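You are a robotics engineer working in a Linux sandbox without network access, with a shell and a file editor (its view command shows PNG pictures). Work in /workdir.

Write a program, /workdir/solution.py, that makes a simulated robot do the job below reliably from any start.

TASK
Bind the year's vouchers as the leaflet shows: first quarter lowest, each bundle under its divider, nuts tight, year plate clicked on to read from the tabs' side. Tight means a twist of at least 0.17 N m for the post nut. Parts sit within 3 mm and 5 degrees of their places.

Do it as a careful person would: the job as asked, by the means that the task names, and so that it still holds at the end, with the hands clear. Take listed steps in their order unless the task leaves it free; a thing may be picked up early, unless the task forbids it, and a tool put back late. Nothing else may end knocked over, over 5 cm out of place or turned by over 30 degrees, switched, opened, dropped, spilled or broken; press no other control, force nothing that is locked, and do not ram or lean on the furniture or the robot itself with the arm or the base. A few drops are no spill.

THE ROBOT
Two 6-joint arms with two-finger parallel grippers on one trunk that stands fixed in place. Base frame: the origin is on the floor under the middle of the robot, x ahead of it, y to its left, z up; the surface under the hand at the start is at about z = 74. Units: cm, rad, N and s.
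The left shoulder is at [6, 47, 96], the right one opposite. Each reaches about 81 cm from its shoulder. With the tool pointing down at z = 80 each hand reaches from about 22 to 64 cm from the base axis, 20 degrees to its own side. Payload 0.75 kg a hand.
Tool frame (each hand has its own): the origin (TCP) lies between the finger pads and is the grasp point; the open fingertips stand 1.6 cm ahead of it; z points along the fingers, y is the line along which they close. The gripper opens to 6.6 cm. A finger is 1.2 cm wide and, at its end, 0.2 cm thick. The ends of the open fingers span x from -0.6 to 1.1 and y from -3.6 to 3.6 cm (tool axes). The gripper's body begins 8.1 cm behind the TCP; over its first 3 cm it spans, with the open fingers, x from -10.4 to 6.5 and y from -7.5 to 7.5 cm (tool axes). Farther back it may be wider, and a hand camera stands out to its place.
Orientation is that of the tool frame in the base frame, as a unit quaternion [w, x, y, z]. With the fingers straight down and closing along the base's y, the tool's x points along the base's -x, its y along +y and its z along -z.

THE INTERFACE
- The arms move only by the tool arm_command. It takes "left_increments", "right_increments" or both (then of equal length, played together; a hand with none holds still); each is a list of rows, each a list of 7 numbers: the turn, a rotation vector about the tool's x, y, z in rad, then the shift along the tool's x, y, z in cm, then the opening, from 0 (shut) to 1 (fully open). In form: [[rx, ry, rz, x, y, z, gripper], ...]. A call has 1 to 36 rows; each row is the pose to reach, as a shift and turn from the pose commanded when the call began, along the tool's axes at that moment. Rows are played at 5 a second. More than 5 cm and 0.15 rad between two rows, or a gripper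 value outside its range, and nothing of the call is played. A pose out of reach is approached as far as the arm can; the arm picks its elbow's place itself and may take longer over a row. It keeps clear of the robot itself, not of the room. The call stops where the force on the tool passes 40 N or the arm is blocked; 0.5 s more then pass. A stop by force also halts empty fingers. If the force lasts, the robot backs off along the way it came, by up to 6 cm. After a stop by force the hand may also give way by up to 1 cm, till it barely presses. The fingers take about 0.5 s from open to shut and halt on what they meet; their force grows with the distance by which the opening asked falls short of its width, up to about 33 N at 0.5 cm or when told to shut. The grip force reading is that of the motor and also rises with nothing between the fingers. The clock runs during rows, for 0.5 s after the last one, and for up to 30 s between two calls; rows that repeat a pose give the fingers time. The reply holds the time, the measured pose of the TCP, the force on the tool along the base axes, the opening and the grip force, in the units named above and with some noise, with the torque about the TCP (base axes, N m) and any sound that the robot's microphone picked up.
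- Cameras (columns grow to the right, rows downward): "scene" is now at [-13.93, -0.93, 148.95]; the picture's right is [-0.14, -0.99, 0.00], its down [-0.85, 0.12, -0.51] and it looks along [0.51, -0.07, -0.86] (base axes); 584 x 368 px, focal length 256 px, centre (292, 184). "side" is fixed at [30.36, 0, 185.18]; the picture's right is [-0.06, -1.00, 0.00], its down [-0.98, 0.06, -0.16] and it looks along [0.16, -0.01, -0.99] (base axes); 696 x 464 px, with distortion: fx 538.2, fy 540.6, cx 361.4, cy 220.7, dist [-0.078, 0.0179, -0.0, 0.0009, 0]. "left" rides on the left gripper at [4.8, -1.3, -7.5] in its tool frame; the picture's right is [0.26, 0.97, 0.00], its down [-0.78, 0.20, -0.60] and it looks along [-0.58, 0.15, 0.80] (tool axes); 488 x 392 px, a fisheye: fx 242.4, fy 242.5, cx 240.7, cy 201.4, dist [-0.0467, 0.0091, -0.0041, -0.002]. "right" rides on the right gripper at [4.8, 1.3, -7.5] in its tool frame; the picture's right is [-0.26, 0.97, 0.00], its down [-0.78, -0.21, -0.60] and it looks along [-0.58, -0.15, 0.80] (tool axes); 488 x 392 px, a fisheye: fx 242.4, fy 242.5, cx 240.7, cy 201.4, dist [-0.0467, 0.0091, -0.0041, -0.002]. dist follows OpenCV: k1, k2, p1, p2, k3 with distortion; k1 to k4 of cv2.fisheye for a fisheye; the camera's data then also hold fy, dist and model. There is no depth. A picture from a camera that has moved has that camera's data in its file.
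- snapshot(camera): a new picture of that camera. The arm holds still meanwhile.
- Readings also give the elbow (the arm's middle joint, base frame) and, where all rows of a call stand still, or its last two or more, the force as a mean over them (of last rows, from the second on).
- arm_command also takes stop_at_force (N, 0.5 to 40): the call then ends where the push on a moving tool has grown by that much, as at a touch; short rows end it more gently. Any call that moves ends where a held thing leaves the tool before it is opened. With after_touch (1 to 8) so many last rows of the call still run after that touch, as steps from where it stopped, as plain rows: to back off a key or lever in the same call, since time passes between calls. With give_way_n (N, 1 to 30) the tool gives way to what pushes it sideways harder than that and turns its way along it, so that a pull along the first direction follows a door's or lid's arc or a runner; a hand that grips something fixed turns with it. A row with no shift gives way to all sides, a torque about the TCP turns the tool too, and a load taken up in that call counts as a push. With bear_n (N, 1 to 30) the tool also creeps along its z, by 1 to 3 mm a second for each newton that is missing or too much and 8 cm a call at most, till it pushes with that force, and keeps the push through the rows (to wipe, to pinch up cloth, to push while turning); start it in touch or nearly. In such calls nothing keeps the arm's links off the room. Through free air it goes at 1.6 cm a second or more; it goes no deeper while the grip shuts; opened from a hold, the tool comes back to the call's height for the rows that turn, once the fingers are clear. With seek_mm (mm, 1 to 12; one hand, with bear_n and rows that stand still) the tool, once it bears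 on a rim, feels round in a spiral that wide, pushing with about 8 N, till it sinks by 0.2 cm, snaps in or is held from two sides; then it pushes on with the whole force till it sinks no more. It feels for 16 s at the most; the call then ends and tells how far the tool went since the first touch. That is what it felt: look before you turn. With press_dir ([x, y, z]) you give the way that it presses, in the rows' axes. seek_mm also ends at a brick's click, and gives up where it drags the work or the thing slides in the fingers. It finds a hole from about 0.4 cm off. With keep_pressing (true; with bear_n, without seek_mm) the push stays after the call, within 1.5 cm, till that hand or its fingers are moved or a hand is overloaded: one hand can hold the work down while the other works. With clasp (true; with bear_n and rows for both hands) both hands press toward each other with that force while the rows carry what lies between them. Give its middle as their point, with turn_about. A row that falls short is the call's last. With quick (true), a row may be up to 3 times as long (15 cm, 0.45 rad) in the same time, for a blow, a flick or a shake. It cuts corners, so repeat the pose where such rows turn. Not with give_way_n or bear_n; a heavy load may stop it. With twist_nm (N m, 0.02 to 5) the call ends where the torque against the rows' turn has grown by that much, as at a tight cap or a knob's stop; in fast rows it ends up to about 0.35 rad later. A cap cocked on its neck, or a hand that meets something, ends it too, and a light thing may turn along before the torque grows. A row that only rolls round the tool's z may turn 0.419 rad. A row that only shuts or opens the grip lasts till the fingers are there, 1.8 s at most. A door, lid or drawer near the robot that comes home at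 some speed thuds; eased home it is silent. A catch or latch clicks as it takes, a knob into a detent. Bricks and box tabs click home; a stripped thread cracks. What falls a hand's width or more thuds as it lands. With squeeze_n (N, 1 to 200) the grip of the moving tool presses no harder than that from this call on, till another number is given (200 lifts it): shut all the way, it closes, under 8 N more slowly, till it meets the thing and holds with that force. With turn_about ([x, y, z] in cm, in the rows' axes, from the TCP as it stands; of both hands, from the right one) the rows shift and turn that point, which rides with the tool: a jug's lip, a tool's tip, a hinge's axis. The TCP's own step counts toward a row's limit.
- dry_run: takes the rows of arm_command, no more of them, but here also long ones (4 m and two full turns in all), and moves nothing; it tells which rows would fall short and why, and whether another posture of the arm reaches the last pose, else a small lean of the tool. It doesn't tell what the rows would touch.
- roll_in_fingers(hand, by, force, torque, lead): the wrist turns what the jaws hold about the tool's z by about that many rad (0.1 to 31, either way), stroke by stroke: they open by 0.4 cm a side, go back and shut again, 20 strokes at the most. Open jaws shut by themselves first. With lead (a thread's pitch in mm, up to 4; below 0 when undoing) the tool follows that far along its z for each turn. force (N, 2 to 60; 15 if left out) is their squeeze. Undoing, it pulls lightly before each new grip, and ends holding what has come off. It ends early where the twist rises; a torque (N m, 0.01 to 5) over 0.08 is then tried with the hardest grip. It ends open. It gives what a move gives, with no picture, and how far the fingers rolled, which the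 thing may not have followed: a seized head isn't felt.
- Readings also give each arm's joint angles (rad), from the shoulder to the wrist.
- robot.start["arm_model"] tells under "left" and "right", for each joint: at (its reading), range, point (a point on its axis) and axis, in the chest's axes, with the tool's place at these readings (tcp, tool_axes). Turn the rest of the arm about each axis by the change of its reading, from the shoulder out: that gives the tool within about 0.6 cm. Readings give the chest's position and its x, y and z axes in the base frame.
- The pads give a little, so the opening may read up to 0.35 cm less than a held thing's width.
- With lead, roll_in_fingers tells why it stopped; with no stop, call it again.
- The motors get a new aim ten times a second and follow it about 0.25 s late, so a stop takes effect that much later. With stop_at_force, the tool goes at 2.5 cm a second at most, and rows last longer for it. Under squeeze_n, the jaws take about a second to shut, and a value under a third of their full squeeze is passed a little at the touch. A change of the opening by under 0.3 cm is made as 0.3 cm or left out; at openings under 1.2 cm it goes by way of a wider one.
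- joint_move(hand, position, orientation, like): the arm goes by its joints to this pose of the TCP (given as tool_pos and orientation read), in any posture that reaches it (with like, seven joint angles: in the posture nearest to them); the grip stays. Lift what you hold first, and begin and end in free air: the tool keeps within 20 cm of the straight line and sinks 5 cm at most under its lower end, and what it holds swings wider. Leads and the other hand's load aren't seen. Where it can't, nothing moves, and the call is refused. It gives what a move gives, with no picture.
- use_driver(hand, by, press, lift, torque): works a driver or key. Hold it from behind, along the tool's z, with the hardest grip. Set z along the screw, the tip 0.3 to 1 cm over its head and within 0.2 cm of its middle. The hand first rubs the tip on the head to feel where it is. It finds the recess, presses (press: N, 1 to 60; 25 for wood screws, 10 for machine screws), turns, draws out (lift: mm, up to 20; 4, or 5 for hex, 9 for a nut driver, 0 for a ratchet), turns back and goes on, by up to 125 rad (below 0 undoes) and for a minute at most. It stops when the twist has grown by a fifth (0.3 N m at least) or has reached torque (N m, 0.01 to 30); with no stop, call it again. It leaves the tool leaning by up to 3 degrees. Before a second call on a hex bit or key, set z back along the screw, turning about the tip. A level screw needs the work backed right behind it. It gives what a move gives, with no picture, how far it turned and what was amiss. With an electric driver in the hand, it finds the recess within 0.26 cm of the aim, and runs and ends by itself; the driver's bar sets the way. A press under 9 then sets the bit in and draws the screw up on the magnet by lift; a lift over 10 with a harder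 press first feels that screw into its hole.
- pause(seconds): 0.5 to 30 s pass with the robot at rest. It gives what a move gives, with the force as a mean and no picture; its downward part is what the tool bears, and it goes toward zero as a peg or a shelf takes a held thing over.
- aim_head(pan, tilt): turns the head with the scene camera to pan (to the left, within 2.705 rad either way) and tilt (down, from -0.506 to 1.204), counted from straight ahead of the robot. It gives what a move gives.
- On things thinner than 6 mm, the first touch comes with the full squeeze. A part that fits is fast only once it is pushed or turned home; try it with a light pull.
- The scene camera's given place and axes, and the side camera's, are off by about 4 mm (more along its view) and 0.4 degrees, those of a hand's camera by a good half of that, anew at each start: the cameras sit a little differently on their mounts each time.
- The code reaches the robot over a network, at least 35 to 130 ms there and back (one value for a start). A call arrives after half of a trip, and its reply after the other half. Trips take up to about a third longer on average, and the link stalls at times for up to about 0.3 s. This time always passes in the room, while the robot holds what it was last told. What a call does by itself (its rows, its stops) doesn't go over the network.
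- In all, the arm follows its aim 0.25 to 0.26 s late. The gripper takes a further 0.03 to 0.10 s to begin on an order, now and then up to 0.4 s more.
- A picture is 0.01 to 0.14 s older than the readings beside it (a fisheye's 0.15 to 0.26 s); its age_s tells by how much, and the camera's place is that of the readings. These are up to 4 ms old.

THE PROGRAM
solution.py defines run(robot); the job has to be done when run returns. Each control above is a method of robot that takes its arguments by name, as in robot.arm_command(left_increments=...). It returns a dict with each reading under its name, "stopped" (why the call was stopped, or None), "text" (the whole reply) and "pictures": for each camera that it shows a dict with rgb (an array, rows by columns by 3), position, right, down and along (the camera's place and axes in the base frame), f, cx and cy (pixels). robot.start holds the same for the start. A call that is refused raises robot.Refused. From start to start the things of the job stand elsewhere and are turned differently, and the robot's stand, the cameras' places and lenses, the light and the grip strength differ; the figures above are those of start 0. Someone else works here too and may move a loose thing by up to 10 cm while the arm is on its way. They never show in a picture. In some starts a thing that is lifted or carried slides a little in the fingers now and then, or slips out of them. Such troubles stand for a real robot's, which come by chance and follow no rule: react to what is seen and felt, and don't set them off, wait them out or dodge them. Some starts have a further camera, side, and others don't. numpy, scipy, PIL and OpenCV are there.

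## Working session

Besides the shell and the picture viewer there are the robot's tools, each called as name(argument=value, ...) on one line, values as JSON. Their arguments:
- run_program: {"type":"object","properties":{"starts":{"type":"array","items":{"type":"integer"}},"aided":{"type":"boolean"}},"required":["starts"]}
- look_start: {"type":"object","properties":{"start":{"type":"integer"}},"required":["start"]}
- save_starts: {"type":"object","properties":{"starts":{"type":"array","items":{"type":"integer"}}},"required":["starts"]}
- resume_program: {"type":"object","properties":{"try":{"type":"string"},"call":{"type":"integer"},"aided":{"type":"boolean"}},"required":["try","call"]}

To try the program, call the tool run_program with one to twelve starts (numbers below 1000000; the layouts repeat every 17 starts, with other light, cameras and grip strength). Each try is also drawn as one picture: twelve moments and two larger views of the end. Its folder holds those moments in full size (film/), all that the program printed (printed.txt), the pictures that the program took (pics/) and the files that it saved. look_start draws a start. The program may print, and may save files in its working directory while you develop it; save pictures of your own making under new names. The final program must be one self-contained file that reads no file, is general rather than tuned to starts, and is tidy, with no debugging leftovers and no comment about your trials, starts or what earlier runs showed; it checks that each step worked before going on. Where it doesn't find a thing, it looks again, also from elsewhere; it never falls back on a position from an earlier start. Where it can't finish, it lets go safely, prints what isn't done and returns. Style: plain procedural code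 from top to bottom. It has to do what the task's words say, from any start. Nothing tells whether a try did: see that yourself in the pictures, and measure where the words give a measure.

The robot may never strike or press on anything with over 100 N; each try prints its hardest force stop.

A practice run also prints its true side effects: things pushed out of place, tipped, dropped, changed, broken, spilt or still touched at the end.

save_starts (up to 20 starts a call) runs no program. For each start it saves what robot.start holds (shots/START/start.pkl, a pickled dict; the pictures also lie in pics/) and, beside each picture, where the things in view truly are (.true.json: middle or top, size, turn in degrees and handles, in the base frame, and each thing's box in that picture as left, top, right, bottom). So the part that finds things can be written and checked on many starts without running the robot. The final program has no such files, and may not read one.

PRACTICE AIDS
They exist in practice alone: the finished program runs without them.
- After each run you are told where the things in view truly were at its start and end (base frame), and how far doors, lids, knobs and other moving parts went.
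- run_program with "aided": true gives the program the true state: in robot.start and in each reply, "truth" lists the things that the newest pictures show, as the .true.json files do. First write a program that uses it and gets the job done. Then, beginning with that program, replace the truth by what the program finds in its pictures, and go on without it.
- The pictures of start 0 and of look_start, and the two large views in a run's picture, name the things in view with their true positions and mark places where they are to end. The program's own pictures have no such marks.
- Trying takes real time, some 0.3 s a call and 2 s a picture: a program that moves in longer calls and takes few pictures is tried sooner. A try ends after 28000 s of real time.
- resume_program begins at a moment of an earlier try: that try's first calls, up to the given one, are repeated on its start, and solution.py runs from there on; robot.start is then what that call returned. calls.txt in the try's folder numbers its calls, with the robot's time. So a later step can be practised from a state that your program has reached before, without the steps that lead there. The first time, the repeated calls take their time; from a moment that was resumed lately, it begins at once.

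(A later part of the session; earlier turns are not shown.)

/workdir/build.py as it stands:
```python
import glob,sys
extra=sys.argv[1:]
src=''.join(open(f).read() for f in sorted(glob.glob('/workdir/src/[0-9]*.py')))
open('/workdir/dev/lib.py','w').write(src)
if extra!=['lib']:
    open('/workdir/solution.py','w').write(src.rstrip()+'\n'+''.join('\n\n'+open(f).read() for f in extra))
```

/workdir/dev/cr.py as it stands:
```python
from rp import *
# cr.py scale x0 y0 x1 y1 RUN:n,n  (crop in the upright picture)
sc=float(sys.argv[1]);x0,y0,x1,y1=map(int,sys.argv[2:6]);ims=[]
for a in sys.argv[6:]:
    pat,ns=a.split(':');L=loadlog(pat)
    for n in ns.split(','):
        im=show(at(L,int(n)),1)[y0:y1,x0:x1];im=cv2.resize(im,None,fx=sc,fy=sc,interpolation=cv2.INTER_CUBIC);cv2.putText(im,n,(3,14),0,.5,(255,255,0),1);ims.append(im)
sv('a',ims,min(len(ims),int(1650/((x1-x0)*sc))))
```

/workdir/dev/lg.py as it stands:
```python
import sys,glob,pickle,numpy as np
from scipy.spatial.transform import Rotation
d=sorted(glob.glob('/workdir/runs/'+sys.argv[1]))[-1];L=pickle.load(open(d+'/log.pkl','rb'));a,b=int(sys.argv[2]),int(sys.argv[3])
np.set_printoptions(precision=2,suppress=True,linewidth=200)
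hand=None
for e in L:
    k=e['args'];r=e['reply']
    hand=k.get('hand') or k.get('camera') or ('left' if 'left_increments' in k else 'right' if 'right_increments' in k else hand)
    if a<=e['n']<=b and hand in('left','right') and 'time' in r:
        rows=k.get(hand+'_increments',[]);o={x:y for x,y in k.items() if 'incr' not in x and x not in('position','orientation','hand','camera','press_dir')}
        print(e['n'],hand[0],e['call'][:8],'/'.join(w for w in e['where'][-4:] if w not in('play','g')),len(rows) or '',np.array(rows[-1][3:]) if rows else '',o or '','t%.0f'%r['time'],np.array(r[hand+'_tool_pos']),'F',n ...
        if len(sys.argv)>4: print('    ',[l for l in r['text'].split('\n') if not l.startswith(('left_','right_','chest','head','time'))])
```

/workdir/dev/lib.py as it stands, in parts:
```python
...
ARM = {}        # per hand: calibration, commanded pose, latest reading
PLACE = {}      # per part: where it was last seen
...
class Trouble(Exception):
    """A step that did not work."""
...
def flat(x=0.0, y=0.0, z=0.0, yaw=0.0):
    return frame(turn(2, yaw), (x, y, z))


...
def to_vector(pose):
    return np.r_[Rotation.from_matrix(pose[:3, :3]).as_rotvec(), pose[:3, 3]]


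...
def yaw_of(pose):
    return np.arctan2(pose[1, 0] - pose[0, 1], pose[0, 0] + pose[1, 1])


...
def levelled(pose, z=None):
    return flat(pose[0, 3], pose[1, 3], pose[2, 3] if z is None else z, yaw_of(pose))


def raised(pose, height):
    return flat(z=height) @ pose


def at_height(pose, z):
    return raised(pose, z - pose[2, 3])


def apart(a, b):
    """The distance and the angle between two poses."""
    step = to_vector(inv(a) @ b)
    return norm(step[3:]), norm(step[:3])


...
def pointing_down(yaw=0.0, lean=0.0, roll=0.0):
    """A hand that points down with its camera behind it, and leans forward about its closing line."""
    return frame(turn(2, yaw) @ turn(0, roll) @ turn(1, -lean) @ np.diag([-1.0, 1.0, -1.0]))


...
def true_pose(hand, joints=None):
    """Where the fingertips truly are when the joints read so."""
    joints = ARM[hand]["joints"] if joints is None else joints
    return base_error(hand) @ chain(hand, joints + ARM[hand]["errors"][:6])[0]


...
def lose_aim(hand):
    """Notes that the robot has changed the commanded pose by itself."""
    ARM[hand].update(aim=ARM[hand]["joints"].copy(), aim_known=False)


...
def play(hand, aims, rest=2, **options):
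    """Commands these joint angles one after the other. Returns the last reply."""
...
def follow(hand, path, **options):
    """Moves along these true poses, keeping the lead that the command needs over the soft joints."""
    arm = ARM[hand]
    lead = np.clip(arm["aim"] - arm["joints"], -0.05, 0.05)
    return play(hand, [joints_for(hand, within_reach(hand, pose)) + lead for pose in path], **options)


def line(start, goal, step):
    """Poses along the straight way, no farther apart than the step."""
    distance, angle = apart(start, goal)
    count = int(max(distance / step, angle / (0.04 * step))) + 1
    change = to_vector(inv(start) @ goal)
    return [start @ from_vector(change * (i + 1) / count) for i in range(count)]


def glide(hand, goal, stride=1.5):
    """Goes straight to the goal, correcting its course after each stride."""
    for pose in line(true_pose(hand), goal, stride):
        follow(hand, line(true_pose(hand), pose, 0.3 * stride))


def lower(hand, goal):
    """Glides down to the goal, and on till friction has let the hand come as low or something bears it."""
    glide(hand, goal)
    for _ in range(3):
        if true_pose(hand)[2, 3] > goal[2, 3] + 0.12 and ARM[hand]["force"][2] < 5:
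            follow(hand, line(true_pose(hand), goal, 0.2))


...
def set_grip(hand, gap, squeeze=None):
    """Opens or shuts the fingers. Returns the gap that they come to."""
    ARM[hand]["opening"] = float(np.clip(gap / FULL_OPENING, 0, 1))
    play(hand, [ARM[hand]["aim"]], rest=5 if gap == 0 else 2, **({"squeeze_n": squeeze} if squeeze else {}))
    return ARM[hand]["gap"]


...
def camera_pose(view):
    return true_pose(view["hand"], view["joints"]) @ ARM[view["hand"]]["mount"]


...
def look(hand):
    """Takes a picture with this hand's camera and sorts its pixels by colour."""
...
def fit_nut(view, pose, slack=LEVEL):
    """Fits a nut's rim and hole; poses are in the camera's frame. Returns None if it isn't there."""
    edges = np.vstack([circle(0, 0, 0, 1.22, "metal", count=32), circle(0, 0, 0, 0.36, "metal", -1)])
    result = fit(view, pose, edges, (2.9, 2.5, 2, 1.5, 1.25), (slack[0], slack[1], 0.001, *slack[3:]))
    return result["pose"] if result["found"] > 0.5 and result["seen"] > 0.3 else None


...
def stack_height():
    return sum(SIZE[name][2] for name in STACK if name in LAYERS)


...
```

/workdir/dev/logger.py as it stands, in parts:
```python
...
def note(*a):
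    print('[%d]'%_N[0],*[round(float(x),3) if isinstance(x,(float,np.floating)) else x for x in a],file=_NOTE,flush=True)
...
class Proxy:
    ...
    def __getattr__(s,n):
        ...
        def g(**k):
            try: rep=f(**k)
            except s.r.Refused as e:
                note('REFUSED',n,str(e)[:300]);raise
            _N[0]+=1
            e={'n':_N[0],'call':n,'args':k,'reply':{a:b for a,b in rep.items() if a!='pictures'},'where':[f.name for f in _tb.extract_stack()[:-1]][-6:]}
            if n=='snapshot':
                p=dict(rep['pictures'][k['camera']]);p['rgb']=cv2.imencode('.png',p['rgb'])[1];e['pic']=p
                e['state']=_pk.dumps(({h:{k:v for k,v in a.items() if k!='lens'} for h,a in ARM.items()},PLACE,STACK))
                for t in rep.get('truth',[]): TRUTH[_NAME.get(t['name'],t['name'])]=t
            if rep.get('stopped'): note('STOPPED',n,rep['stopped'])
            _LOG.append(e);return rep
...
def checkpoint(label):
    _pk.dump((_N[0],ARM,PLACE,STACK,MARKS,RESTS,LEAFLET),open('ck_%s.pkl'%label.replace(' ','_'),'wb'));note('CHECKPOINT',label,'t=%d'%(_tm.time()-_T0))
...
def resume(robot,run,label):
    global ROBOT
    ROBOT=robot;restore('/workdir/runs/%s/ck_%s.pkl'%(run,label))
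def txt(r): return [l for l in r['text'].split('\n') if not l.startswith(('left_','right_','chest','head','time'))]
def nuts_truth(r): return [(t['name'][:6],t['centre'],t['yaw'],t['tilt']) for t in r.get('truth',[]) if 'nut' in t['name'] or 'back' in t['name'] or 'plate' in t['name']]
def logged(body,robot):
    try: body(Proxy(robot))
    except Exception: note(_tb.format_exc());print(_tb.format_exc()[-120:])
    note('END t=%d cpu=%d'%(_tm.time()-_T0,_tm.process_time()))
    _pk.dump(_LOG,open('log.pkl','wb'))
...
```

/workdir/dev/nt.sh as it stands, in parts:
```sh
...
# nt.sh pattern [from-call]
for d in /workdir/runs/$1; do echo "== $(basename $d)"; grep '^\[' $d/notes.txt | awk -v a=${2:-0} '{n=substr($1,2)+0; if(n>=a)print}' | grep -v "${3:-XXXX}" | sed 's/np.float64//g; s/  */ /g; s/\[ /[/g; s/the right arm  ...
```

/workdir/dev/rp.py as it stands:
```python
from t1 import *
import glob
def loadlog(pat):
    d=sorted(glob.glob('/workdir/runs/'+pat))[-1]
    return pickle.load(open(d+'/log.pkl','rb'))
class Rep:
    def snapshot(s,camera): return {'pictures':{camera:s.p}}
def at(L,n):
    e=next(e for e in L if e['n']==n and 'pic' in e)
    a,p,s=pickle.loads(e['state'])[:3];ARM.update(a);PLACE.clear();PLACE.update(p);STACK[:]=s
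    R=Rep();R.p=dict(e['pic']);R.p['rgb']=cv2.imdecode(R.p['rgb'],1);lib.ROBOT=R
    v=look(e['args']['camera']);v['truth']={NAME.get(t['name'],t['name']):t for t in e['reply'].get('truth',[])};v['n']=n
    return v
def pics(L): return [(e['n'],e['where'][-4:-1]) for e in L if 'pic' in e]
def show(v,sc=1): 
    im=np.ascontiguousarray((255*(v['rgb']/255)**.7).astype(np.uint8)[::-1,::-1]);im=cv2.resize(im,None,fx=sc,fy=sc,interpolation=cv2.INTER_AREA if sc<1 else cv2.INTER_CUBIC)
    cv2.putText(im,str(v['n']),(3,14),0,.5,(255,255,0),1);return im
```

```bash
cd /workdir; cat > dev/exp8.py <<'E'
def roll(hand,angle,step,**o):
    arm=ARM[hand];n=int(abs(angle)/step)+1;q0=arm['joints'][5]
    r=play(hand,[arm['aim']+np.eye(6)[5]*angle*(i+1)/n for i in range(n)],rest=3,**o)
    if 'bear_n' in o: lose_aim(hand)
    return r,arm['joints'][5]-q0
def body(robot):
    resume(robot,'016_start9','nutdown');hand='right';arm=ARM[hand]
    centre=(true_pose(hand)@arm['held'])[:2,3];z=PLACE['back'][2,3]+stack_height()+0.45;total=0
    def back(q):
        set_grip(hand,3.7)
        roll(hand,q-arm['joints'][5],0.4)
        for _ in range(2):
            p=true_pose(hand);goal=flat(*centre,z,yaw_of(p@pointing_down()))@pointing_down()
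            if apart(p,goal)[0]>0.12: follow(hand,line(p,goal,0.3))
    def show(tag,r,d):
        note(tag,d,total/6.283,r['stopped'],txt(r),'T',r['right_torque'],'F',arm['force'],'gap',arm['gap'],true_pose(hand)[:3,3])
    for i in range(7):
        back(-2.6)
        note([t[1:] for t in nuts_truth(robot.snapshot(camera=hand)) if t[1][0]<35],true_pose(hand)[:3,3])
        set_grip(hand,0,33)
        r,d=roll(hand,5.2,0.4,bear_n=6,twist_nm=0.15);total+=d;show('fast',r,d)
        if r['stopped']: break
    for i in range(3):
        back(-2.0)
        note([t[1:] for t in nuts_truth(robot.snapshot(camera=hand)) if t[1][0]<35],true_pose(hand)[:3,3])
        set_grip(hand,0,200)
        for j in range(14):
            r,d=roll(hand,0.3,0.08,bear_n=12,twist_nm=1.0);total+=d;show('slow',r,d)
            if abs(r['right_torque'][2])>0.1: note([t[1:] for t in nuts_truth(robot.snapshot(camera=hand)) if t[1][0]<35])
            if abs(r['right_torque'][2])>0.8 or 'crack' in r['text']: return
def run(robot): logged(body,robot)
E
python3 build.py dev/logger.py dev/exp8.py
```

```text
(no output)
```

resume_program(try="016_start9", call=569, aided=true)

```text
start 9: the program ran to its end; ended at 1360 s after 79 calls; force stops 0; side effects: ledger cover is still touched; picture: runs/018_start9/film.png
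truly, at the start (base frame, cm): binder back middle [42.2, -10.1, 78.1], turned 169.0 degrees; red voucher bundle middle [45.6, -44.3, 74.5], turned -3.0 degrees; first quarter divider middle [45.5, 14.0, 75.3], turned 168.0 degrees; yellow voucher bundle middle [59.9, -18.0, 74.7], turned 1.0 degrees; second quarter divider middle [64.6, 7.4, 75.3], turned -179.0 degrees; green voucher bundle middle [62.4, -45.6, 74.5], turned -165.0 degrees; third quarter divider middle [43.4, 4.0, 75.3], turned 168.0 degrees; blue voucher bundle middle [42.5, -32.2, 74.6], turned -1.0 degrees; fourth quarter divider middle [47.7, 24.0, 75.3], turned 168.0 degrees; binder cover middle [64.4, 16.8, 75.6], turned -179.0 degrees; clamp bar middle [64.3, 24.0, 75.4], turned -179.0 degrees; post nut middle [77.1, -45.7, 74.6], turned 158.0 degrees; post nut middle [57.0, -26.0, 74.6], turned -161.0 degrees; year plate middle [66.6, -55.8, 74.4], turned -160.0 degrees; long card rest middle [45.4, 13.5, 74.6], turned -102.0 degrees; short card rest middle [64.5, 13.8, 74.6], turned -89.0 degrees
truly, at the end (base frame, cm): binder back middle [24.5, -5.8, 78.2], turned 125.0 degrees; red voucher bundle middle [24.5, -5.8, 75.1], turned 125.0 degrees; first quarter divider middle [24.9, -5.4, 75.7], turned 125.0 degrees; yellow voucher bundle middle [24.5, -5.8, 76.5], turned 125.0 degrees; second quarter divider middle [24.9, -5.5, 77.3], turned 125.0 degrees; green voucher bundle middle [24.5, -5.8, 77.9], turned 125.0 degrees; third quarter divider middle [24.9, -5.5, 78.5], turned 125.0 degrees; blue voucher bundle middle [24.4, -5.7, 79.3], turned 126.0 degrees; fourth quarter divider middle [24.9, -5.3, 80.0], turned 126.0 degrees; binder cover middle [24.5, -5.6, 80.6], turned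 126.0 degrees; clamp bar middle [23.0, -6.7, 80.8], turned 126.0 degrees; post nut middle [77.1, -45.7, 74.6], turned 158.0 degrees; year plate middle [66.6, -55.8, 74.4], turned -160.0 degrees; long card rest middle [45.4, 13.5, 74.6], turned -102.0 degrees; short card rest middle [64.8, 13.7, 74.6], turned -89.0 degrees
```

```bash
cd /workdir; sed 's/np.float64//g; s/  */ /g' runs/018_start9/notes.txt | cut -c1-260 | head -70
```

```text
[574] [([27.7, -1.6, 78.1], 91.0, 0), ([25.9, -5.2, 82.2], -118.0, 0)] [26.2 -5.2 81.36]
[576] fast 5.193 0.827 None ["right joints allow a turn about the tool's z of: [0.349, -5.585]"] T [-0.16, 0.04, 0.01] F [-2.1 -4.7 11.9] gap 2.38 [26.25 -5.15 81.29]
[581] [([26.2, -1.5, 78.6], 96.0, 12), ([23.9, -5.2, 82.2], -51.0, 12)] [26.15 -5.46 81.27]
[583] STOPPED arm_command stopped in row 8 (right hand): the torque grew by the amount asked; the commanded pose is now the measured one
[583] fast 2.222 1.18 stopped in row 8 (right hand): the torque grew by the amount asked; the commanded pose is now the measured one ["right joints allow a turn about the tool's z of: [3.316, -2.618]", 'stopped in row 8 (right hand): the torque grew by the amo
[588] [([24.9, -4.6, 78.1], 113.0, 0), ([24.6, -8.5, 82.1], -48.0, 0)] [26.93 -5.86 81.23]
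[590] slow 0.292 1.227 None ["right joints allow a turn about the tool's z of: [4.712, -1.222]"] T [-0.02, 0.0, 0.02] F [-0.6 -3.2 14.3] gap 0.0 [26.43 -5.32 80.44]
[591] slow 0.299 1.274 None ["right joints allow a turn about the tool's z of: [4.363, -1.571]"] T [-0.15, 0.05, 0.01] F [-0.5 -1.4 12.4] gap 0.0 [26.45 -5.26 80.46]
[592] slow 0.301 1.322 None ["right joints allow a turn about the tool's z of: [4.189, -1.92]"] T [-0.08, -0.03, 0.04] F [-0.2 -1.8 12.9] gap 0.0 [26.4 -5.22 80.48]
[593] slow 0.306 1.371 None ["right joints allow a turn about the tool's z of: [3.84, -2.094]"] T [-0.14, 0.06, 0.03] F [-0.7 -3.4 14.7] gap 0.0 [26.35 -5.23 80.46]
[594] slow 0.298 1.418 None ["right joints allow a turn about the tool's z of: [3.491, -2.443]"] T [-0.06, -0.02, 0.06] F [-1. -0.5 11.4] gap 0.0 [26.29 -5.16 80.47]
[595] slow 0.295 1.465 None ["right joints allow a turn about the tool's z of: [3.142, -2.793]"] T [-0.16, 0.07, 0.03] F [-0.6 -1.7 12.3] gap 0.0 [26.24 -5.13 80.47]
[596] slow 0.308 1.514 None ["right joints allow a turn about the tool's z of: [2.967, -3.142]"] T [-0.21, 0.08, 0.04] F [-2.1 -2.9 14.6] gap 0.0 [26.2 -5.11 80.46]
[597] slow 0.29 1.56 None ["right joints allow a turn about the tool's z of: [2.618, -3.316]"] T [-0.15, 0.12, 0.07] F [-0.8 -1.5 12.9] gap 0.0 [26.23 -5.17 80.46]
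[598] slow 0.307 1.609 None ["right joints allow a turn about the tool's z of: [2.269, -3.665]"] T [-0.1, 0.09, 0.06] F [ 0. -0.9 13. ] gap 0.0 [26.27 -5.2 80.49]
[599] slow 0.296 1.656 None ["right joints allow a turn about the tool's z of: [2.094, -4.014]"] T [-0.03, 0.06, 0.08] F [-1.3 -4. 12.1] gap 0.0 [26.27 -5.25 80.49]
[600] slow 0.298 1.704 None ["right joints allow a turn about the tool's z of: [1.745, -4.189]"] T [-0.07, 0.08, 0.05] F [-1.9 -4.9 13.2] gap 0.0 [26.28 -5.37 80.48]
[601] slow 0.294 1.75 None ["right joints allow a turn about the tool's z of: [1.396, -4.538]"] T [-0.14, 0.1, 0.13] F [-0.9 -3.5 13.2] gap 0.0 [26.27 -5.42 80.48]
[602] [([24.9, -4.6, 78.1], 113.0, 0), ([24.6, -8.5, 82.1], -46.0, 0)]
[603] slow 0.306 1.799 None ["right joints allow a turn about the tool's z of: [1.047, -4.887]"] T [-0.15, 0.17, 0.05] F [-2.3 -3.5 14. ] gap 0.0 [26.22 -5.44 80.48]
[604] slow 0.3 1.847 None ["right joints allow a turn about the tool's z of: [0.873, -5.236]"] T [-0.08, 0.17, 0.06] F [-1.5 -3.1 13.4] gap 0.0 [26.16 -5.44 80.48]
[609] [([24.6, -5.8, 78.1], 126.0, 0), ([25.2, -9.6, 82.1], -50.0, 0)] [26.45 -5.66 80.67]
[611] slow 0.293 1.893 None ["right joints allow a turn about the tool's z of: [4.712, -1.222]"] T [-0.15, 0.1, 0.04] F [-1.6 -3.3 16.1] gap 0.0 [27.76 -5.73 80.42]
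[612] slow 0.304 1.942 None ["right joints allow a turn about the tool's z of: [4.363, -1.571]"] T [0.0, -0.03, 0.05] F [-1.7 -4.5 10.4] gap 0.0 [27.67 -5.79 80.45]
[613] slow 0.298 1.989 None ["right joints allow a turn about the tool's z of: [4.189, -1.92]"] T [-0.07, 0.01, 0.06] F [-2.1 -4.6 12.6] gap 0.0 [27.69 -5.76 80.44]
[614] slow 0.302 2.037 None ["right joints allow a turn about the tool's z of: [3.84, -2.094]"] T [-0.16, 0.07, 0.05] F [-0.6 -0.7 11.6] gap 0.0 [27.77 -5.7 80.45]
[615] slow 0.294 2.084 None ["right joints allow a turn about the tool's z of: [3.491, -2.443]"] T [-0.05, -0.06, 0.05] F [-1. -3.2 12.8] gap 0.0 [27.94 -5.65 80.44]
[616] slow 0.295 2.131 None ["right joints allow a turn about the tool's z of: [3.142, -2.793]"] T [-0.08, -0.05, 0.06] F [ 0.9 -1.3 11.8] gap 0.0 [28.16 -5.71 80.44]
[617] slow 0.308 2.18 None ["right joints allow a turn about the tool's z of: [2.967, -3.142]"] T [0.01, -0.01, 0.03] F [ 1.5 -1.4 12.2] gap 0.0 [28.36 -5.8 80.44]
[618] slow 0.295 2.227 None ["right joints allow a turn about the tool's z of: [2.618, -3.316]"] T [-0.2, 0.06, 0.15] F [ 2.7 0.9 12.8] gap 0.0 [28.54 -5.93 80.44]
[619] [([24.5, -6.0, 78.1], 125.0, 0), ([25.0, -9.9, 82.1], -51.0, 0)]
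[620] slow 0.296 2.274 None ["right joints allow a turn about the tool's z of: [2.269, -3.665]"] T [-0.04, 0.01, 0.14] F [ 2.5 -2.4 12.8] gap 0.0 [28.62 -6.1 80.45]
[621] [([24.5, -6.0, 78.1], 125.0, 0), ([25.0, -9.9, 82.1], -51.0, 0)]
[622] slow 0.297 2.321 None ["right joints allow a turn about the tool's z of: [2.094, -4.014]"] T [-0.03, 0.03, 0.14] F [ 0.3 -5.8 12.5] gap 0.0 [28.64 -6.25 80.45]
[623] [([24.5, -6.0, 78.1], 125.0, 0), ([25.0, -9.9, 82.1], -51.0, 0)]
[624] slow 0.31 2.371 None ["right joints allow a turn about the tool's z of: [1.745, -4.363]"] T [-0.15, 0.2, 0.02] F [ 0.1 -6.5 13.3] gap 0.0 [28.62 -6.34 80.45]
[625] slow 0.297 2.418 None ["right joints allow a turn about the tool's z of: [1.396, -4.538]"] T [-0.02, 0.15, 0.11] F [ 0.6 -5.5 12.7] gap 0.0 [28.53 -6.45 80.47]
[626] [([24.5, -6.0, 78.1], 125.0, 0), ([25.0, -9.9, 82.1], -51.0, 0)]
[627] slow 0.3 2.466 None ["right joints allow a turn about the tool's z of: [1.047, -4.887]"] T [-0.07, 0.07, 0.09] F [-0.2 -6.1 13.1] gap 0.0 [28.46 -6.38 80.45]
[628] slow 0.304 2.514 None ["right joints allow a turn about the tool's z of: [0.873, -5.236]"] T [-0.1, 0.08, 0.05] F [ 0.1 -5.4 13.2] gap 0.0 [28.32 -6.36 80.45]
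[633] [([24.4, -5.9, 78.1], 125.0, 0)] [26.82 -5.92 80.62]
[635] slow 0.296 2.561 None ["right joints allow a turn about the tool's z of: [4.712, -1.222]"] T [0.02, 0.06, 0.07] F [-1.1 -4.5 16.6] gap 0.0 [27.37 -5.44 80.43]
[636] slow 0.301 2.609 None ["right joints allow a turn about the tool's z of: [4.363, -1.571]"] T [-0.11, 0.02, 0.01] F [-1.3 -1.3 10.4] gap 0.0 [27.29 -5.46 80.45]
[637] slow 0.298 2.657 None ["right joints allow a turn about the tool's z of: [4.014, -1.92]"] T [-0.12, 0.06, 0.05] F [-1.8 -2.4 12.8] gap 0.0 [27.33 -5.37 80.42]
[638] slow 0.299 2.704 None ["right joints allow a turn about the tool's z of: [3.84, -2.269]"] T [-0.1, -0.02, 0.08] F [ 0.5 -1.6 13. ] gap 0.0 [27.46 -5.32 80.44]
[639] slow 0.299 2.752 None ["right joints allow a turn about the tool's z of: [3.491, -2.443]"] T [0.01, -0.07, 0.0] F [-0.1 -1.3 10.6] gap 0.0 [27.67 -5.31 80.46]
[640] slow 0.3 2.799 None ["right joints allow a turn about the tool's z of: [3.142, -2.793]"] T [-0.17, 0.07, 0.04] F [ 1.2 0.1 12.5] gap 0.0 [27.87 -5.39 80.44]
[641] slow 0.302 2.848 None ["right joints allow a turn about the tool's z of: [2.967, -3.142]"] T [-0.04, 0.05, 0.04] F [ 2.1 0.2 13.1] gap 0.0 [28.06 -5.48 80.44]
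[642] slow 0.303 2.896 None ["right joints allow a turn about the tool's z of: [2.618, -3.316]"] T [-0.04, 0.04, 0.07] F [ 1.4 -2.1 12.9] gap 0.0 [28.2 -5.61 80.46]
[643] slow 0.293 2.942 None ["right joints allow a turn about the tool's z of: [2.269, -3.665]"] T [-0.1, 0.03, 0.09] F [ 3.1 -0.9 12.8] gap 0.0 [28.31 -5.74 80.45]
[644] slow 0.299 2.99 None ["right joints allow a turn about the tool's z of: [1.92, -4.014]"] T [-0.09, 0.01, 0.1] F [ 0.5 -5.1 12.9] gap 0.0 [28.29 -5.92 80.46]
[645] slow 0.297 3.037 None ["right joints allow a turn about the tool's z of: [1.745, -4.363]"] T [-0.09, 0.14, 0.09] F [ 0.5 -3.8 14. ] gap 0.0 [28.28 -6.04 80.43]
[646] slow 0.306 3.086 None ["right joints allow a turn about the tool's z of: [1.396, -4.538]"] T [0.03, 0.08, 0.1] F [-0.1 -6.7 12.3] gap 0.0 [28.19 -6.11 80.46]
[647] slow 0.303 3.134 None ["right joints allow a turn about the tool's z of: [1.047, -4.887]"] T [-0.03, 0.07, 0.06] F [-0.9 -7.7 12.8] gap 0.0 [28.01 -6.13 80.45]
[648] slow 0.297 3.181 None ["right joints allow a turn about the tool's z of: [0.873, -5.236]"] T [0.03, 0.01, 0.05] F [-0.7 -6.6 12. ] gap 0.0 [28.02 -5.99 80.44]
[648] END t=1355 cpu=1
```

```bash
cd /workdir/dev; python3 lg.py 018_start9 570 588 x | cut -c1-230; python3 cr.py 1.6 120 120 370 340 018_start9:574,581,588
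```

```text
570 r arm_comm body/back/set_grip 3 [ 0.    0.   -0.    0.56]  t1216 [26.14 -5.47 83.  ] F [-0.6  1.4  1.1] gap 3.67 0.1 
     ["right joints allow a turn about the tool's z of: [3.142, -2.793]"]
571 r arm_comm body/back/roll 10 [ 0.    0.   -0.    0.56]  t1218 [26.22 -5.52 82.85] F [-0.1 -0.9  1.2] gap 3.67 0.0 
     ["right joints allow a turn about the tool's z of: [5.585, -0.349]"]
572 r arm_comm body/back/follow 3 [-0.02 -0.13 -0.06  0.56]  t1220 [26.13 -5.7  82.81] F [-1.9 -4.6 -0.1] gap 3.67 0.1 
     ["right joints allow a turn about the tool's z of: [5.585, -0.349]"]
573 r arm_comm body/back/follow 4 [ 0.15 -0.23 -0.11  0.56]  t1221 [26.1  -5.47 82.92] F [-0.9 -4.4  0.8] gap 3.67 0.0 
     ["right joints allow a turn about the tool's z of: [5.585, -0.349]"]
575 r arm_comm logged/body/set_grip 6 [ 0. -0. -0.  0.] {'squeeze_n': 33} t1223 [26.1  -5.45 82.92] F [-1.3 -0.9  5.8] gap 2.38 33.2 
     ["right joints allow a turn about the tool's z of: [5.585, -0.349]"]
576 r arm_comm logged/body/roll 17 [ 0. -0. -0.  0.] {'bear_n': 6, 'twist_nm': 0.15} t1227 [26.14 -5.42 82.85] F [-2.1 -4.7 11.9] gap 2.38 33.3 
     ["right joints allow a turn about the tool's z of: [0.349, -5.585]"]
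577 r arm_comm body/back/set_grip 3 [-0.   -0.    0.    0.56]  t1228 [26.22 -5.25 82.77] F [0.4 0.1 2.4] gap 3.67 0.1 
     ["right joints allow a turn about the tool's z of: [0.349, -5.585]"]
578 r arm_comm body/back/roll 17 [-0.   -0.    0.    0.56]  t1232 [26.88 -5.64 82.46] F [3.3 0.  1.2] gap 3.67 0.0 
     ["right joints allow a turn about the tool's z of: [5.585, -0.349]"]
579 r arm_comm body/back/follow 6 [-0.53 -0.57 -0.45  0.56]  t1234 [26.83 -5.65 82.49] F [6.7 5.5 0.1] gap 3.67 0.1 
     ["right joints allow a turn about the tool's z of: [5.585, -0.349]"]
580 r arm_comm body/back/follow 5 [-0.49 -0.55 -0.42  0.56]  t1236 [26.05 -5.7  82.84] F [5.8 1.7 2.9] gap 3.67 0.0 
     ["right joints allow a turn about the tool's z of: [5.585, -0.349]"]
582 r arm_comm logged/body/set_grip 6 [ 0.  0. -0.  0.] {'squeeze_n': 33} t1238 [25.16 -5.21 82.84] F [ 2.9  3.2 -2.5] gap 0.0 26.0 
     ["right joints allow a turn about the tool's z of: [5.585, -0.349]"]
583 r arm_comm logged/body/roll 17 [ 0.  0. -0.  0.] {'bear_n': 6, 'twist_nm': 0.15} t1240 [25.33 -4.81 82.75] F [0.5 2.1 0.8] gap 0.0 25.8 stopped in row 8 (right hand): the torque grew by the amount asked; the commanded pose is 
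     ["right joints allow a turn about the tool's z of: [3.316, -2.618]", 'stopped in row 8 (right hand): the torque grew by the amount asked; the commanded pose is now the measured one']
584 r arm_comm body/back/set_grip 3 [-0.   -0.   -0.    0.56]  t1241 [25.51 -4.5  83.21] F [1.8 2.9 3.5] gap 3.7 0.1 
     ["right joints allow a turn about the tool's z of: [3.316, -2.618]"]
585 r arm_comm body/back/roll 8 [-0.   -0.   -0.    0.56]  t1244 [24.02 -3.93 83.15] F [-3.1  4.2  4.5] gap 3.63 0.0 
     ["right joints allow a turn about the tool's z of: [5.061, -1.047]"]
586 r arm_comm body/back/follow 11 [2.07 1.54 0.22 0.56]  t1246 [27.4  -6.17 83.02] F [-0.5 -0.4  0.7] gap 3.7 0.1 
     ["right joints allow a turn about the tool's z of: [5.061, -0.873]"]
587 r arm_comm body/back/follow 7 [-1.27 -0.73  0.09  0.56]  t1248 [26.82 -6.1  82.8 ] F [ 1.7 -1.4  3.3] gap 3.72 0.0 
     ["right joints allow a turn about the tool's z of: [5.061, -1.047]"]
```

View /workdir/pics/a.png

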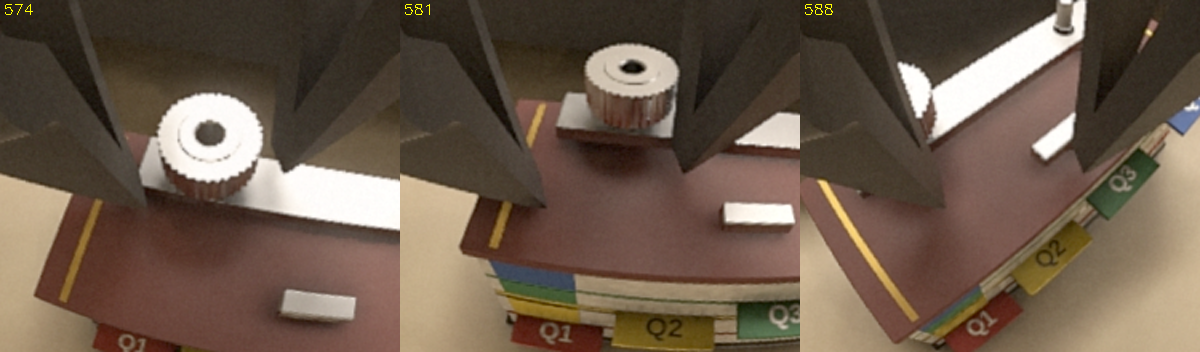

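```bash
cd /workdir; python3 - <<'E'
p='dev/logger.py';s=open(p).read()
s=s.replace("e={'n':_N[0],'call':n,","e={'n':_N[0],'real':_tm.time()-_T0,'call':n,")
open(p,'w').write(s)
p='dev/lg.py';s=open(p).read()
s=s.replace("'t%.0f'%r['time'],","'t%.0f/%.0f'%(r['time'],e.get('real',0)),").replace("'gap',r[hand","'Tz',r[hand+'_torque'][2],'gap',r[hand").replace("r.get('stopped') or ''","(r.get('stopped') or '')[:70]").replace("'chest','head','time'","'chest','head','time','right joints','left joints'")
open(p,'w').write(s)
E
cat > dev/exp9.py <<'E'
def roll(hand,angle,step,**o):
    arm=ARM[hand];n=int(abs(angle)/step)+1;q0=arm['joints'][5]
    r=play(hand,[arm['aim']+np.eye(6)[5]*angle*(i+1)/n for i in range(n)],**o)
    if 'bear_n' in o: lose_aim(hand)
    return r,arm['joints'][5]-q0
def body(robot):
    resume(robot,'016_start9','nutdown');hand='right';arm=ARM[hand]
    nut=levelled(true_pose(hand)@arm['held']);floor=PLACE['back'][2,3]+stack_height();total=0
    def regrip(q):
        nonlocal nut
        set_grip(hand,4.6)
        p=true_pose(hand);follow(hand,line(p,at_height(p,floor+2.7),1.0))
        roll(hand,q-arm['joints'][5],0.4)
        r=robot.snapshot(camera=hand);v=look(hand)
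        f=fit_nut(v,inv(camera_pose(v))@nut,(0.002,0.002,0.001,1,1,0.15))
        if f is None: note('no nut');raise Trouble('no nut')
        new=levelled(camera_pose(v)@f);note('nut',(new-nut)[:3,3]*10,new[:3,3],[t[1:] for t in nuts_truth(r) if t[1][0]<35]);nut=new
        goal=flat(*nut[:2,3],max(floor+0.5,nut[2,3]-0.95),yaw_of(true_pose(hand)@pointing_down()))@pointing_down()@flat(x=-0.08)
        glide(hand,raised(goal,0.9));lower(hand,goal)
        e=to_vector(inv(goal)@true_pose(hand))[3:];note('at',e*10)
        if abs(e[0])>0.2: follow(hand,line(true_pose(hand),goal,0.3));note('at',to_vector(inv(goal)@true_pose(hand))[3:]*10)
        g=set_grip(hand,0,200)
        if g<2: raise Trouble('miss')
    def show(tag,r,d):
        note(tag,d,total/6.283,(r['stopped'] or '')[:60],[l for l in txt(r) if 'allow' not in l and 'stopped' not in l],'T',r['right_torque'],'F',arm['force'],'gap',arm['gap'],true_pose(hand)[:3,3])
    for i in range(10):
        regrip(-2.7)
        r,d=roll(hand,5.4,0.4,bear_n=4,twist_nm=0.15);total+=d;show('fast',r,d);nut=raised(nut,-0.1*d/6.283)
        if r['stopped']: break
    checkpoint('snug')
    regrip(-1.0)
    checkpoint('regrip')
    for j in range(8):
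        r,d=roll(hand,0.2,0.07,rest=3,bear_n=14,twist_nm=1.0);total+=d;show('slow',r,d)
        note([t[1:] for t in nuts_truth(robot.snapshot(camera=hand)) if t[1][0]<35])
        if 'crack' in r['text']: return
def run(robot): logged(body,robot)
E
python3 build.py dev/logger.py dev/exp9.py
```

```text
(no output)
```

resume_program(try="016_start9", call=569, aided=true)

```text
start 9: the program ran to its end; ended at 1398 s after 118 calls; force stops 0; side effects: ledger nut is still touched; picture: runs/019_start9/film.png
truly, at the start (base frame, cm): binder back middle [42.2, -10.1, 78.1], turned 169.0 degrees; red voucher bundle middle [45.6, -44.3, 74.5], turned -3.0 degrees; first quarter divider middle [45.5, 14.0, 75.3], turned 168.0 degrees; yellow voucher bundle middle [59.9, -18.0, 74.7], turned 1.0 degrees; second quarter divider middle [64.6, 7.4, 75.3], turned -179.0 degrees; green voucher bundle middle [62.4, -45.6, 74.5], turned -165.0 degrees; third quarter divider middle [43.4, 4.0, 75.3], turned 168.0 degrees; blue voucher bundle middle [42.5, -32.2, 74.6], turned -1.0 degrees; fourth quarter divider middle [47.7, 24.0, 75.3], turned 168.0 degrees; binder cover middle [64.4, 16.8, 75.6], turned -179.0 degrees; clamp bar middle [64.3, 24.0, 75.4], turned -179.0 degrees; post nut middle [77.1, -45.7, 74.6], turned 158.0 degrees; post nut middle [57.0, -26.0, 74.6], turned -161.0 degrees; year plate middle [66.6, -55.8, 74.4], turned -160.0 degrees; long card rest middle [45.4, 13.5, 74.6], turned -102.0 degrees; short card rest middle [64.5, 13.8, 74.6], turned -89.0 degrees
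truly, at the end (base frame, cm): binder back middle [27.7, -1.4, 78.1], turned 91.0 degrees; red voucher bundle middle [27.7, -1.4, 75.0], turned 91.0 degrees; first quarter divider middle [28.3, -1.4, 75.7], turned 91.0 degrees; yellow voucher bundle middle [27.7, -1.5, 76.5], turned 91.0 degrees; second quarter divider middle [28.2, -1.5, 77.3], turned 91.0 degrees; green voucher bundle middle [27.6, -1.5, 77.9], turned 91.0 degrees; third quarter divider middle [28.2, -1.5, 78.5], turned 91.0 degrees; blue voucher bundle middle [27.6, -1.5, 79.2], turned 91.0 degrees; fourth quarter divider middle [28.2, -1.4, 79.9], turned 91.0 degrees; binder cover middle [27.7, -1.4, 80.5], turned 91.0 degrees; clamp bar middle [25.9, -1.5, 80.7], turned 91.0 degrees; post nut middle [77.1, -45.7, 74.6], turned 158.0 degrees; post nut middle [25.9, -5.0, 81.6], turned 136.0 degrees; year plate middle [66.6, -55.8, 74.4], turned -160.0 degrees; long card rest middle [45.4, 13.5, 74.6], turned -102.0 degrees; short card rest middle [64.8, 13.7, 74.6], turned -89.0 degrees
```

```bash
cd /workdir; sed 's/np.float64//g; s/  */ /g; s/\[ /[/g' runs/019_start9/notes.txt | cut -c1-200 | head -70
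```

```text
[574] nut [0.46 0.49 1.15] [26.29 -5.11 82.93] [([27.7, -1.6, 78.1], 91.0, 0), ([25.9, -5.2, 82.2], -118.0, 0)]
[578] at [-0.28 -1.94 -0.21]
[580] fast 5.383 0.857 [] T [0.0, -0.17, 0.03] F [-2.1 -3.7 5.3] gap 2.38 [26.14 -5.08 81.92]
[585] nut [-0.84 1. -0.33] [26.2 -5.01 82.81] [([27.6, -1.5, 78.1], 91.0, 0), ([25.9, -5.1, 82.1], -67.0, 0)]
[590] at [-0.77 -0.71 -1.1 ]
[592] fast 5.392 1.715 [] T [-0.08, 0.07, 0.02] F [0.1 -2.3 8.5] gap 2.33 [26.1 -5.03 81.87]
[597] nut [-0.07 0.61 0.19] [26.19 -4.95 82.74] [([27.6, -1.5, 78.1], 91.0, 0), ([25.8, -5.0, 82.0], -16.0, 0)]
[602] at [-1.92 0.09 0.25]
[604] fast 5.391 2.573 [] T [-0.02, -0.13, 0.04] F [-3.1 -6. 8. ] gap 2.33 [26.12 -5.19 81.64]
[609] nut [0.26 0.37 0.48] [26.22 -4.91 82.7 ] [([27.6, -1.5, 78.1], 91.0, 0), ([25.9, -5.0, 81.9], 39.0, 0)]
[613] at [-1.11 -0.61 0.07]
[615] fast 5.393 3.431 [] T [0.13, -0.1, -0.01] F [-1.2 -2.9 1.9] gap 2.38 [26.09 -5.05 81.58]
[620] nut [-0.44 0.42 -0.24] [26.18 -4.87 82.59] [([27.6, -1.4, 78.1], 90.0, 0), ([25.8, -4.9, 81.8], 91.0, 0)]
[624] at [-0.83 0.74 0.37]
[626] fast 5.389 4.289 [] T [0.03, -0.06, 0.04] F [-1.6 -6. 6.7] gap 2.38 [26.1 -5.09 81.48]
[631] nut [0.1 -0.61 -0.25] [26.19 -4.93 82.48] [([27.6, -1.5, 78.1], 91.0, 0), ([25.9, -5.0, 81.8], 142.0, 0)]
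[636] at [-0.76 1.07 0.37]
[638] fast 5.401 5.149 [] T [0.18, 0.09, 0.07] F [-3.1 -5.2 4.6] gap 2.33 [26.16 -5.11 81.35]
[643] nut [0.53 -0.6 0.08] [26.24 -4.99 82.41] [([27.6, -1.5, 78.1], 91.0, 0), ([25.9, -5.1, 81.7], -168.0, 0)]
[648] at [0.09 -0.46 0.69]
[650] fast 5.379 6.005 [] T [-0.14, -0.07, 0.14] F [-1.6 -3.5 8. ] gap 2.31 [26.17 -4.86 81.27]
[655] nut [-0.04 1.05 -0.01] [26.23 -4.89 82.32] [([27.6, -1.4, 78.1], 91.0, 0), ([25.9, -5.0, 81.6], -108.0, 0)]
[660] at [0.21 1.55 -0.05]
[662] STOPPED arm_command stopped in row 3 (right hand): the torque grew by the amount asked; the commanded pose is now the measured one
[662] fast 0.743 6.123 stopped in row 3 (right hand): the torque grew by the amount [] T [0.02, -0.03, -0.16] F [-0.9 -0.6 -0.6] gap 2.31 [26.45 -5.08 81.37]
[662] CHECKPOINT snug t=412
[667] nut [0.24 -2.31 -0.19] [26.26 -5.12 82.29] [([27.7, -1.5, 78.1], 91.0, 0), ([26.0, -5.0, 81.6], -141.0, 0)]
[670] at [-0.17 1.6 -0.86]
[671] CHECKPOINT regrip t=433
[672] slow 0.169 6.15 [] T [-0.07, 0.03, 0.15] F [-4.1 -9.3 13.6] gap 2.31 [26.16 -5.03 81.26]
[673] [([27.6, -1.5, 78.1], 91.0, 0), ([25.9, -5.1, 81.6], -144.0, 0)]
[674] slow 0.201 6.182 [] T [-0.06, -0.03, 0.19] F [-1.9 -6. 13.1] gap 2.31 [26.17 -5.02 81.24]
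[675] [([27.6, -1.5, 78.1], 91.0, 0), ([25.9, -5.0, 81.6], -156.0, 0)]
[676] slow 0.2 6.214 [] T [-0.09, -0.01, 0.16] F [-2.8 -6.9 15.1] gap 2.31 [26.18 -5.01 81.24]
[677] [([27.6, -1.5, 78.1], 91.0, 0), ([25.9, -5.0, 81.6], -167.0, 0)]
[678] slow 0.199 6.245 [] T [-0.08, -0.01, 0.19] F [-2.6 -7.3 14.6] gap 2.31 [26.18 -4.99 81.23]
[679] [([27.6, -1.5, 78.1], 91.0, 0), ([25.9, -5.0, 81.6], -178.0, 0)]
[680] slow 0.197 6.277 [] T [-0.16, 0.01, 0.23] F [-2.6 -7.7 15.5] gap 2.31 [26.19 -4.98 81.23]
[681] [([27.6, -1.5, 78.1], 91.0, 0), ([25.9, -5.0, 81.6], 170.0, 0)]
[682] slow 0.203 6.309 [] T [-0.15, 0.03, 0.2] F [-2.2 -7.2 14.7] gap 2.31 [26.18 -4.97 81.21]
[683] [([27.6, -1.5, 78.1], 91.0, 0), ([25.9, -5.0, 81.6], 159.0, 0)]
[684] slow 0.197 6.34 [] T [-0.17, 0.04, 0.24] F [-2.8 -7.2 15.6] gap 2.31 [26.19 -4.96 81.2 ]
[685] [([27.6, -1.4, 78.1], 91.0, 0), ([25.9, -5.0, 81.6], 148.0, 0)]
[686] slow 0.199 6.372 [] T [-0.23, 0.01, 0.25] F [-1.9 -6.4 17.1] gap 2.31 [26.19 -4.96 81.19]
[687] [([27.7, -1.4, 78.1], 91.0, 0), ([25.9, -5.0, 81.6], 136.0, 0)]
[687] END t=534 cpu=1
```

```bash
cd /workdir
cd dev; python3 lg.py 019_start9 628 640 | cut -c1-170; python3 lg.py 019_start9 662 663 x | cut -c1-250; cat ../src/80_run.py | head -5
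```

```text
628 r arm_comm body/regrip/follow 5 [-0.04 -0.02 -2.23  0.7 ]  t1315/274 [25.8  -5.77 83.52] F [ 0.3 -0.4 -3.9] Tz 0.01 gap 4.58 0.1 
629 r arm_comm body/regrip/roll 16 [0.  0.  0.  0.7]  t1319/276 [25.85 -5.52 83.98] F [-0.4 -1.3 -1.7] Tz 0.04 gap 4.58 0.1 
632 r arm_comm regrip/glide/follow 4 [ 0.31 -0.11 -0.03  0.7 ]  t1320/278 [26.01 -4.98 83.93] F [ 2.1  4.9 -0.8] Tz -0.03 gap 4.58 0.0 
633 r arm_comm lower/glide/follow 4 [-0.15  0.2   0.84  0.7 ]  t1322/279 [26.01 -5.15 83.48] F [ 2.5  2.9 -0.7] Tz -0.01 gap 4.58 0.0 
634 r arm_comm regrip/lower/follow 4 [-0.05  0.07  0.38  0.7 ]  t1323/280 [26.02 -5.16 83.45] F [0.6 2.4 0.3] Tz 0.0 gap 4.58 0.0 
635 r arm_comm regrip/lower/follow 4 [-0.05  0.06  0.35  0.7 ]  t1324/281 [26.09 -5.32 83.4 ] F [-1.3 -1.9  0.9] Tz 0.01 gap 4.58 0.0 
636 r arm_comm regrip/lower/follow 4 [-0.   -0.11  0.3   0.7 ]  t1326/281 [26.02 -5.37 83.06] F [-1.3 -2.4  1. ] Tz 0.04 gap 4.58 0.1 
637 r arm_comm body/regrip/set_grip 6 [-0.  0. -0.  0.] {'squeeze_n': 200} t1328/294 [25.99 -5.36 83.04] F [-2.6 -4.   0.8] Tz -0.01 gap 2.33 33.3 
638 r arm_comm logged/body/roll 16 [-0.  0. -0.  0.] {'bear_n': 4, 'twist_nm': 0.15} t1332/321 [26.06 -5.37 82.91] F [-3.1 -5.2  4.6] Tz 0.07 gap 2.33 32.9 
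639 r arm_comm body/regrip/set_grip 3 [-0.   0.   0.   0.7]  t1333/325 [26.14 -5.24 82.86] F [ 0.4 -0.6  1. ] Tz -0.01 gap 4.62 0.0 
640 r arm_comm body/regrip/follow 5 [-0.04 -0.02 -2.3   0.7 ]  t1335/326 [25.84 -5.83 83.57] F [ 0.6  0.2 -3.6] Tz -0.03 gap 4.62 0.0 
662 r arm_comm logged/body/roll 16 [ 0. -0. -0.  0.] {'bear_n': 4, 'twist_nm': 0.15} t1372/412 [26.33 -5.34 82.93] F [-0.9 -0.6 -0.6] Tz -0.16 gap 2.31 33.2 stopped in row 3 (right hand): the torque grew by the amount asked; th
     ['stopped in row 3 (right hand): the torque grew by the amount asked; the commanded pose is now the measured one']
663 r arm_comm body/regrip/set_grip 3 [-0.   0.  -0.   0.7]  t1373/416 [26.33 -5.33 82.93] F [-1.3 -1.  -0.3] Tz 0.0 gap 4.62 0.1 
     []

# ---------------------------------------------------------------- the whole job

def free_hands(name):
    """Puts down what a hand still holds, opens the fingers and lifts them clear."""
```

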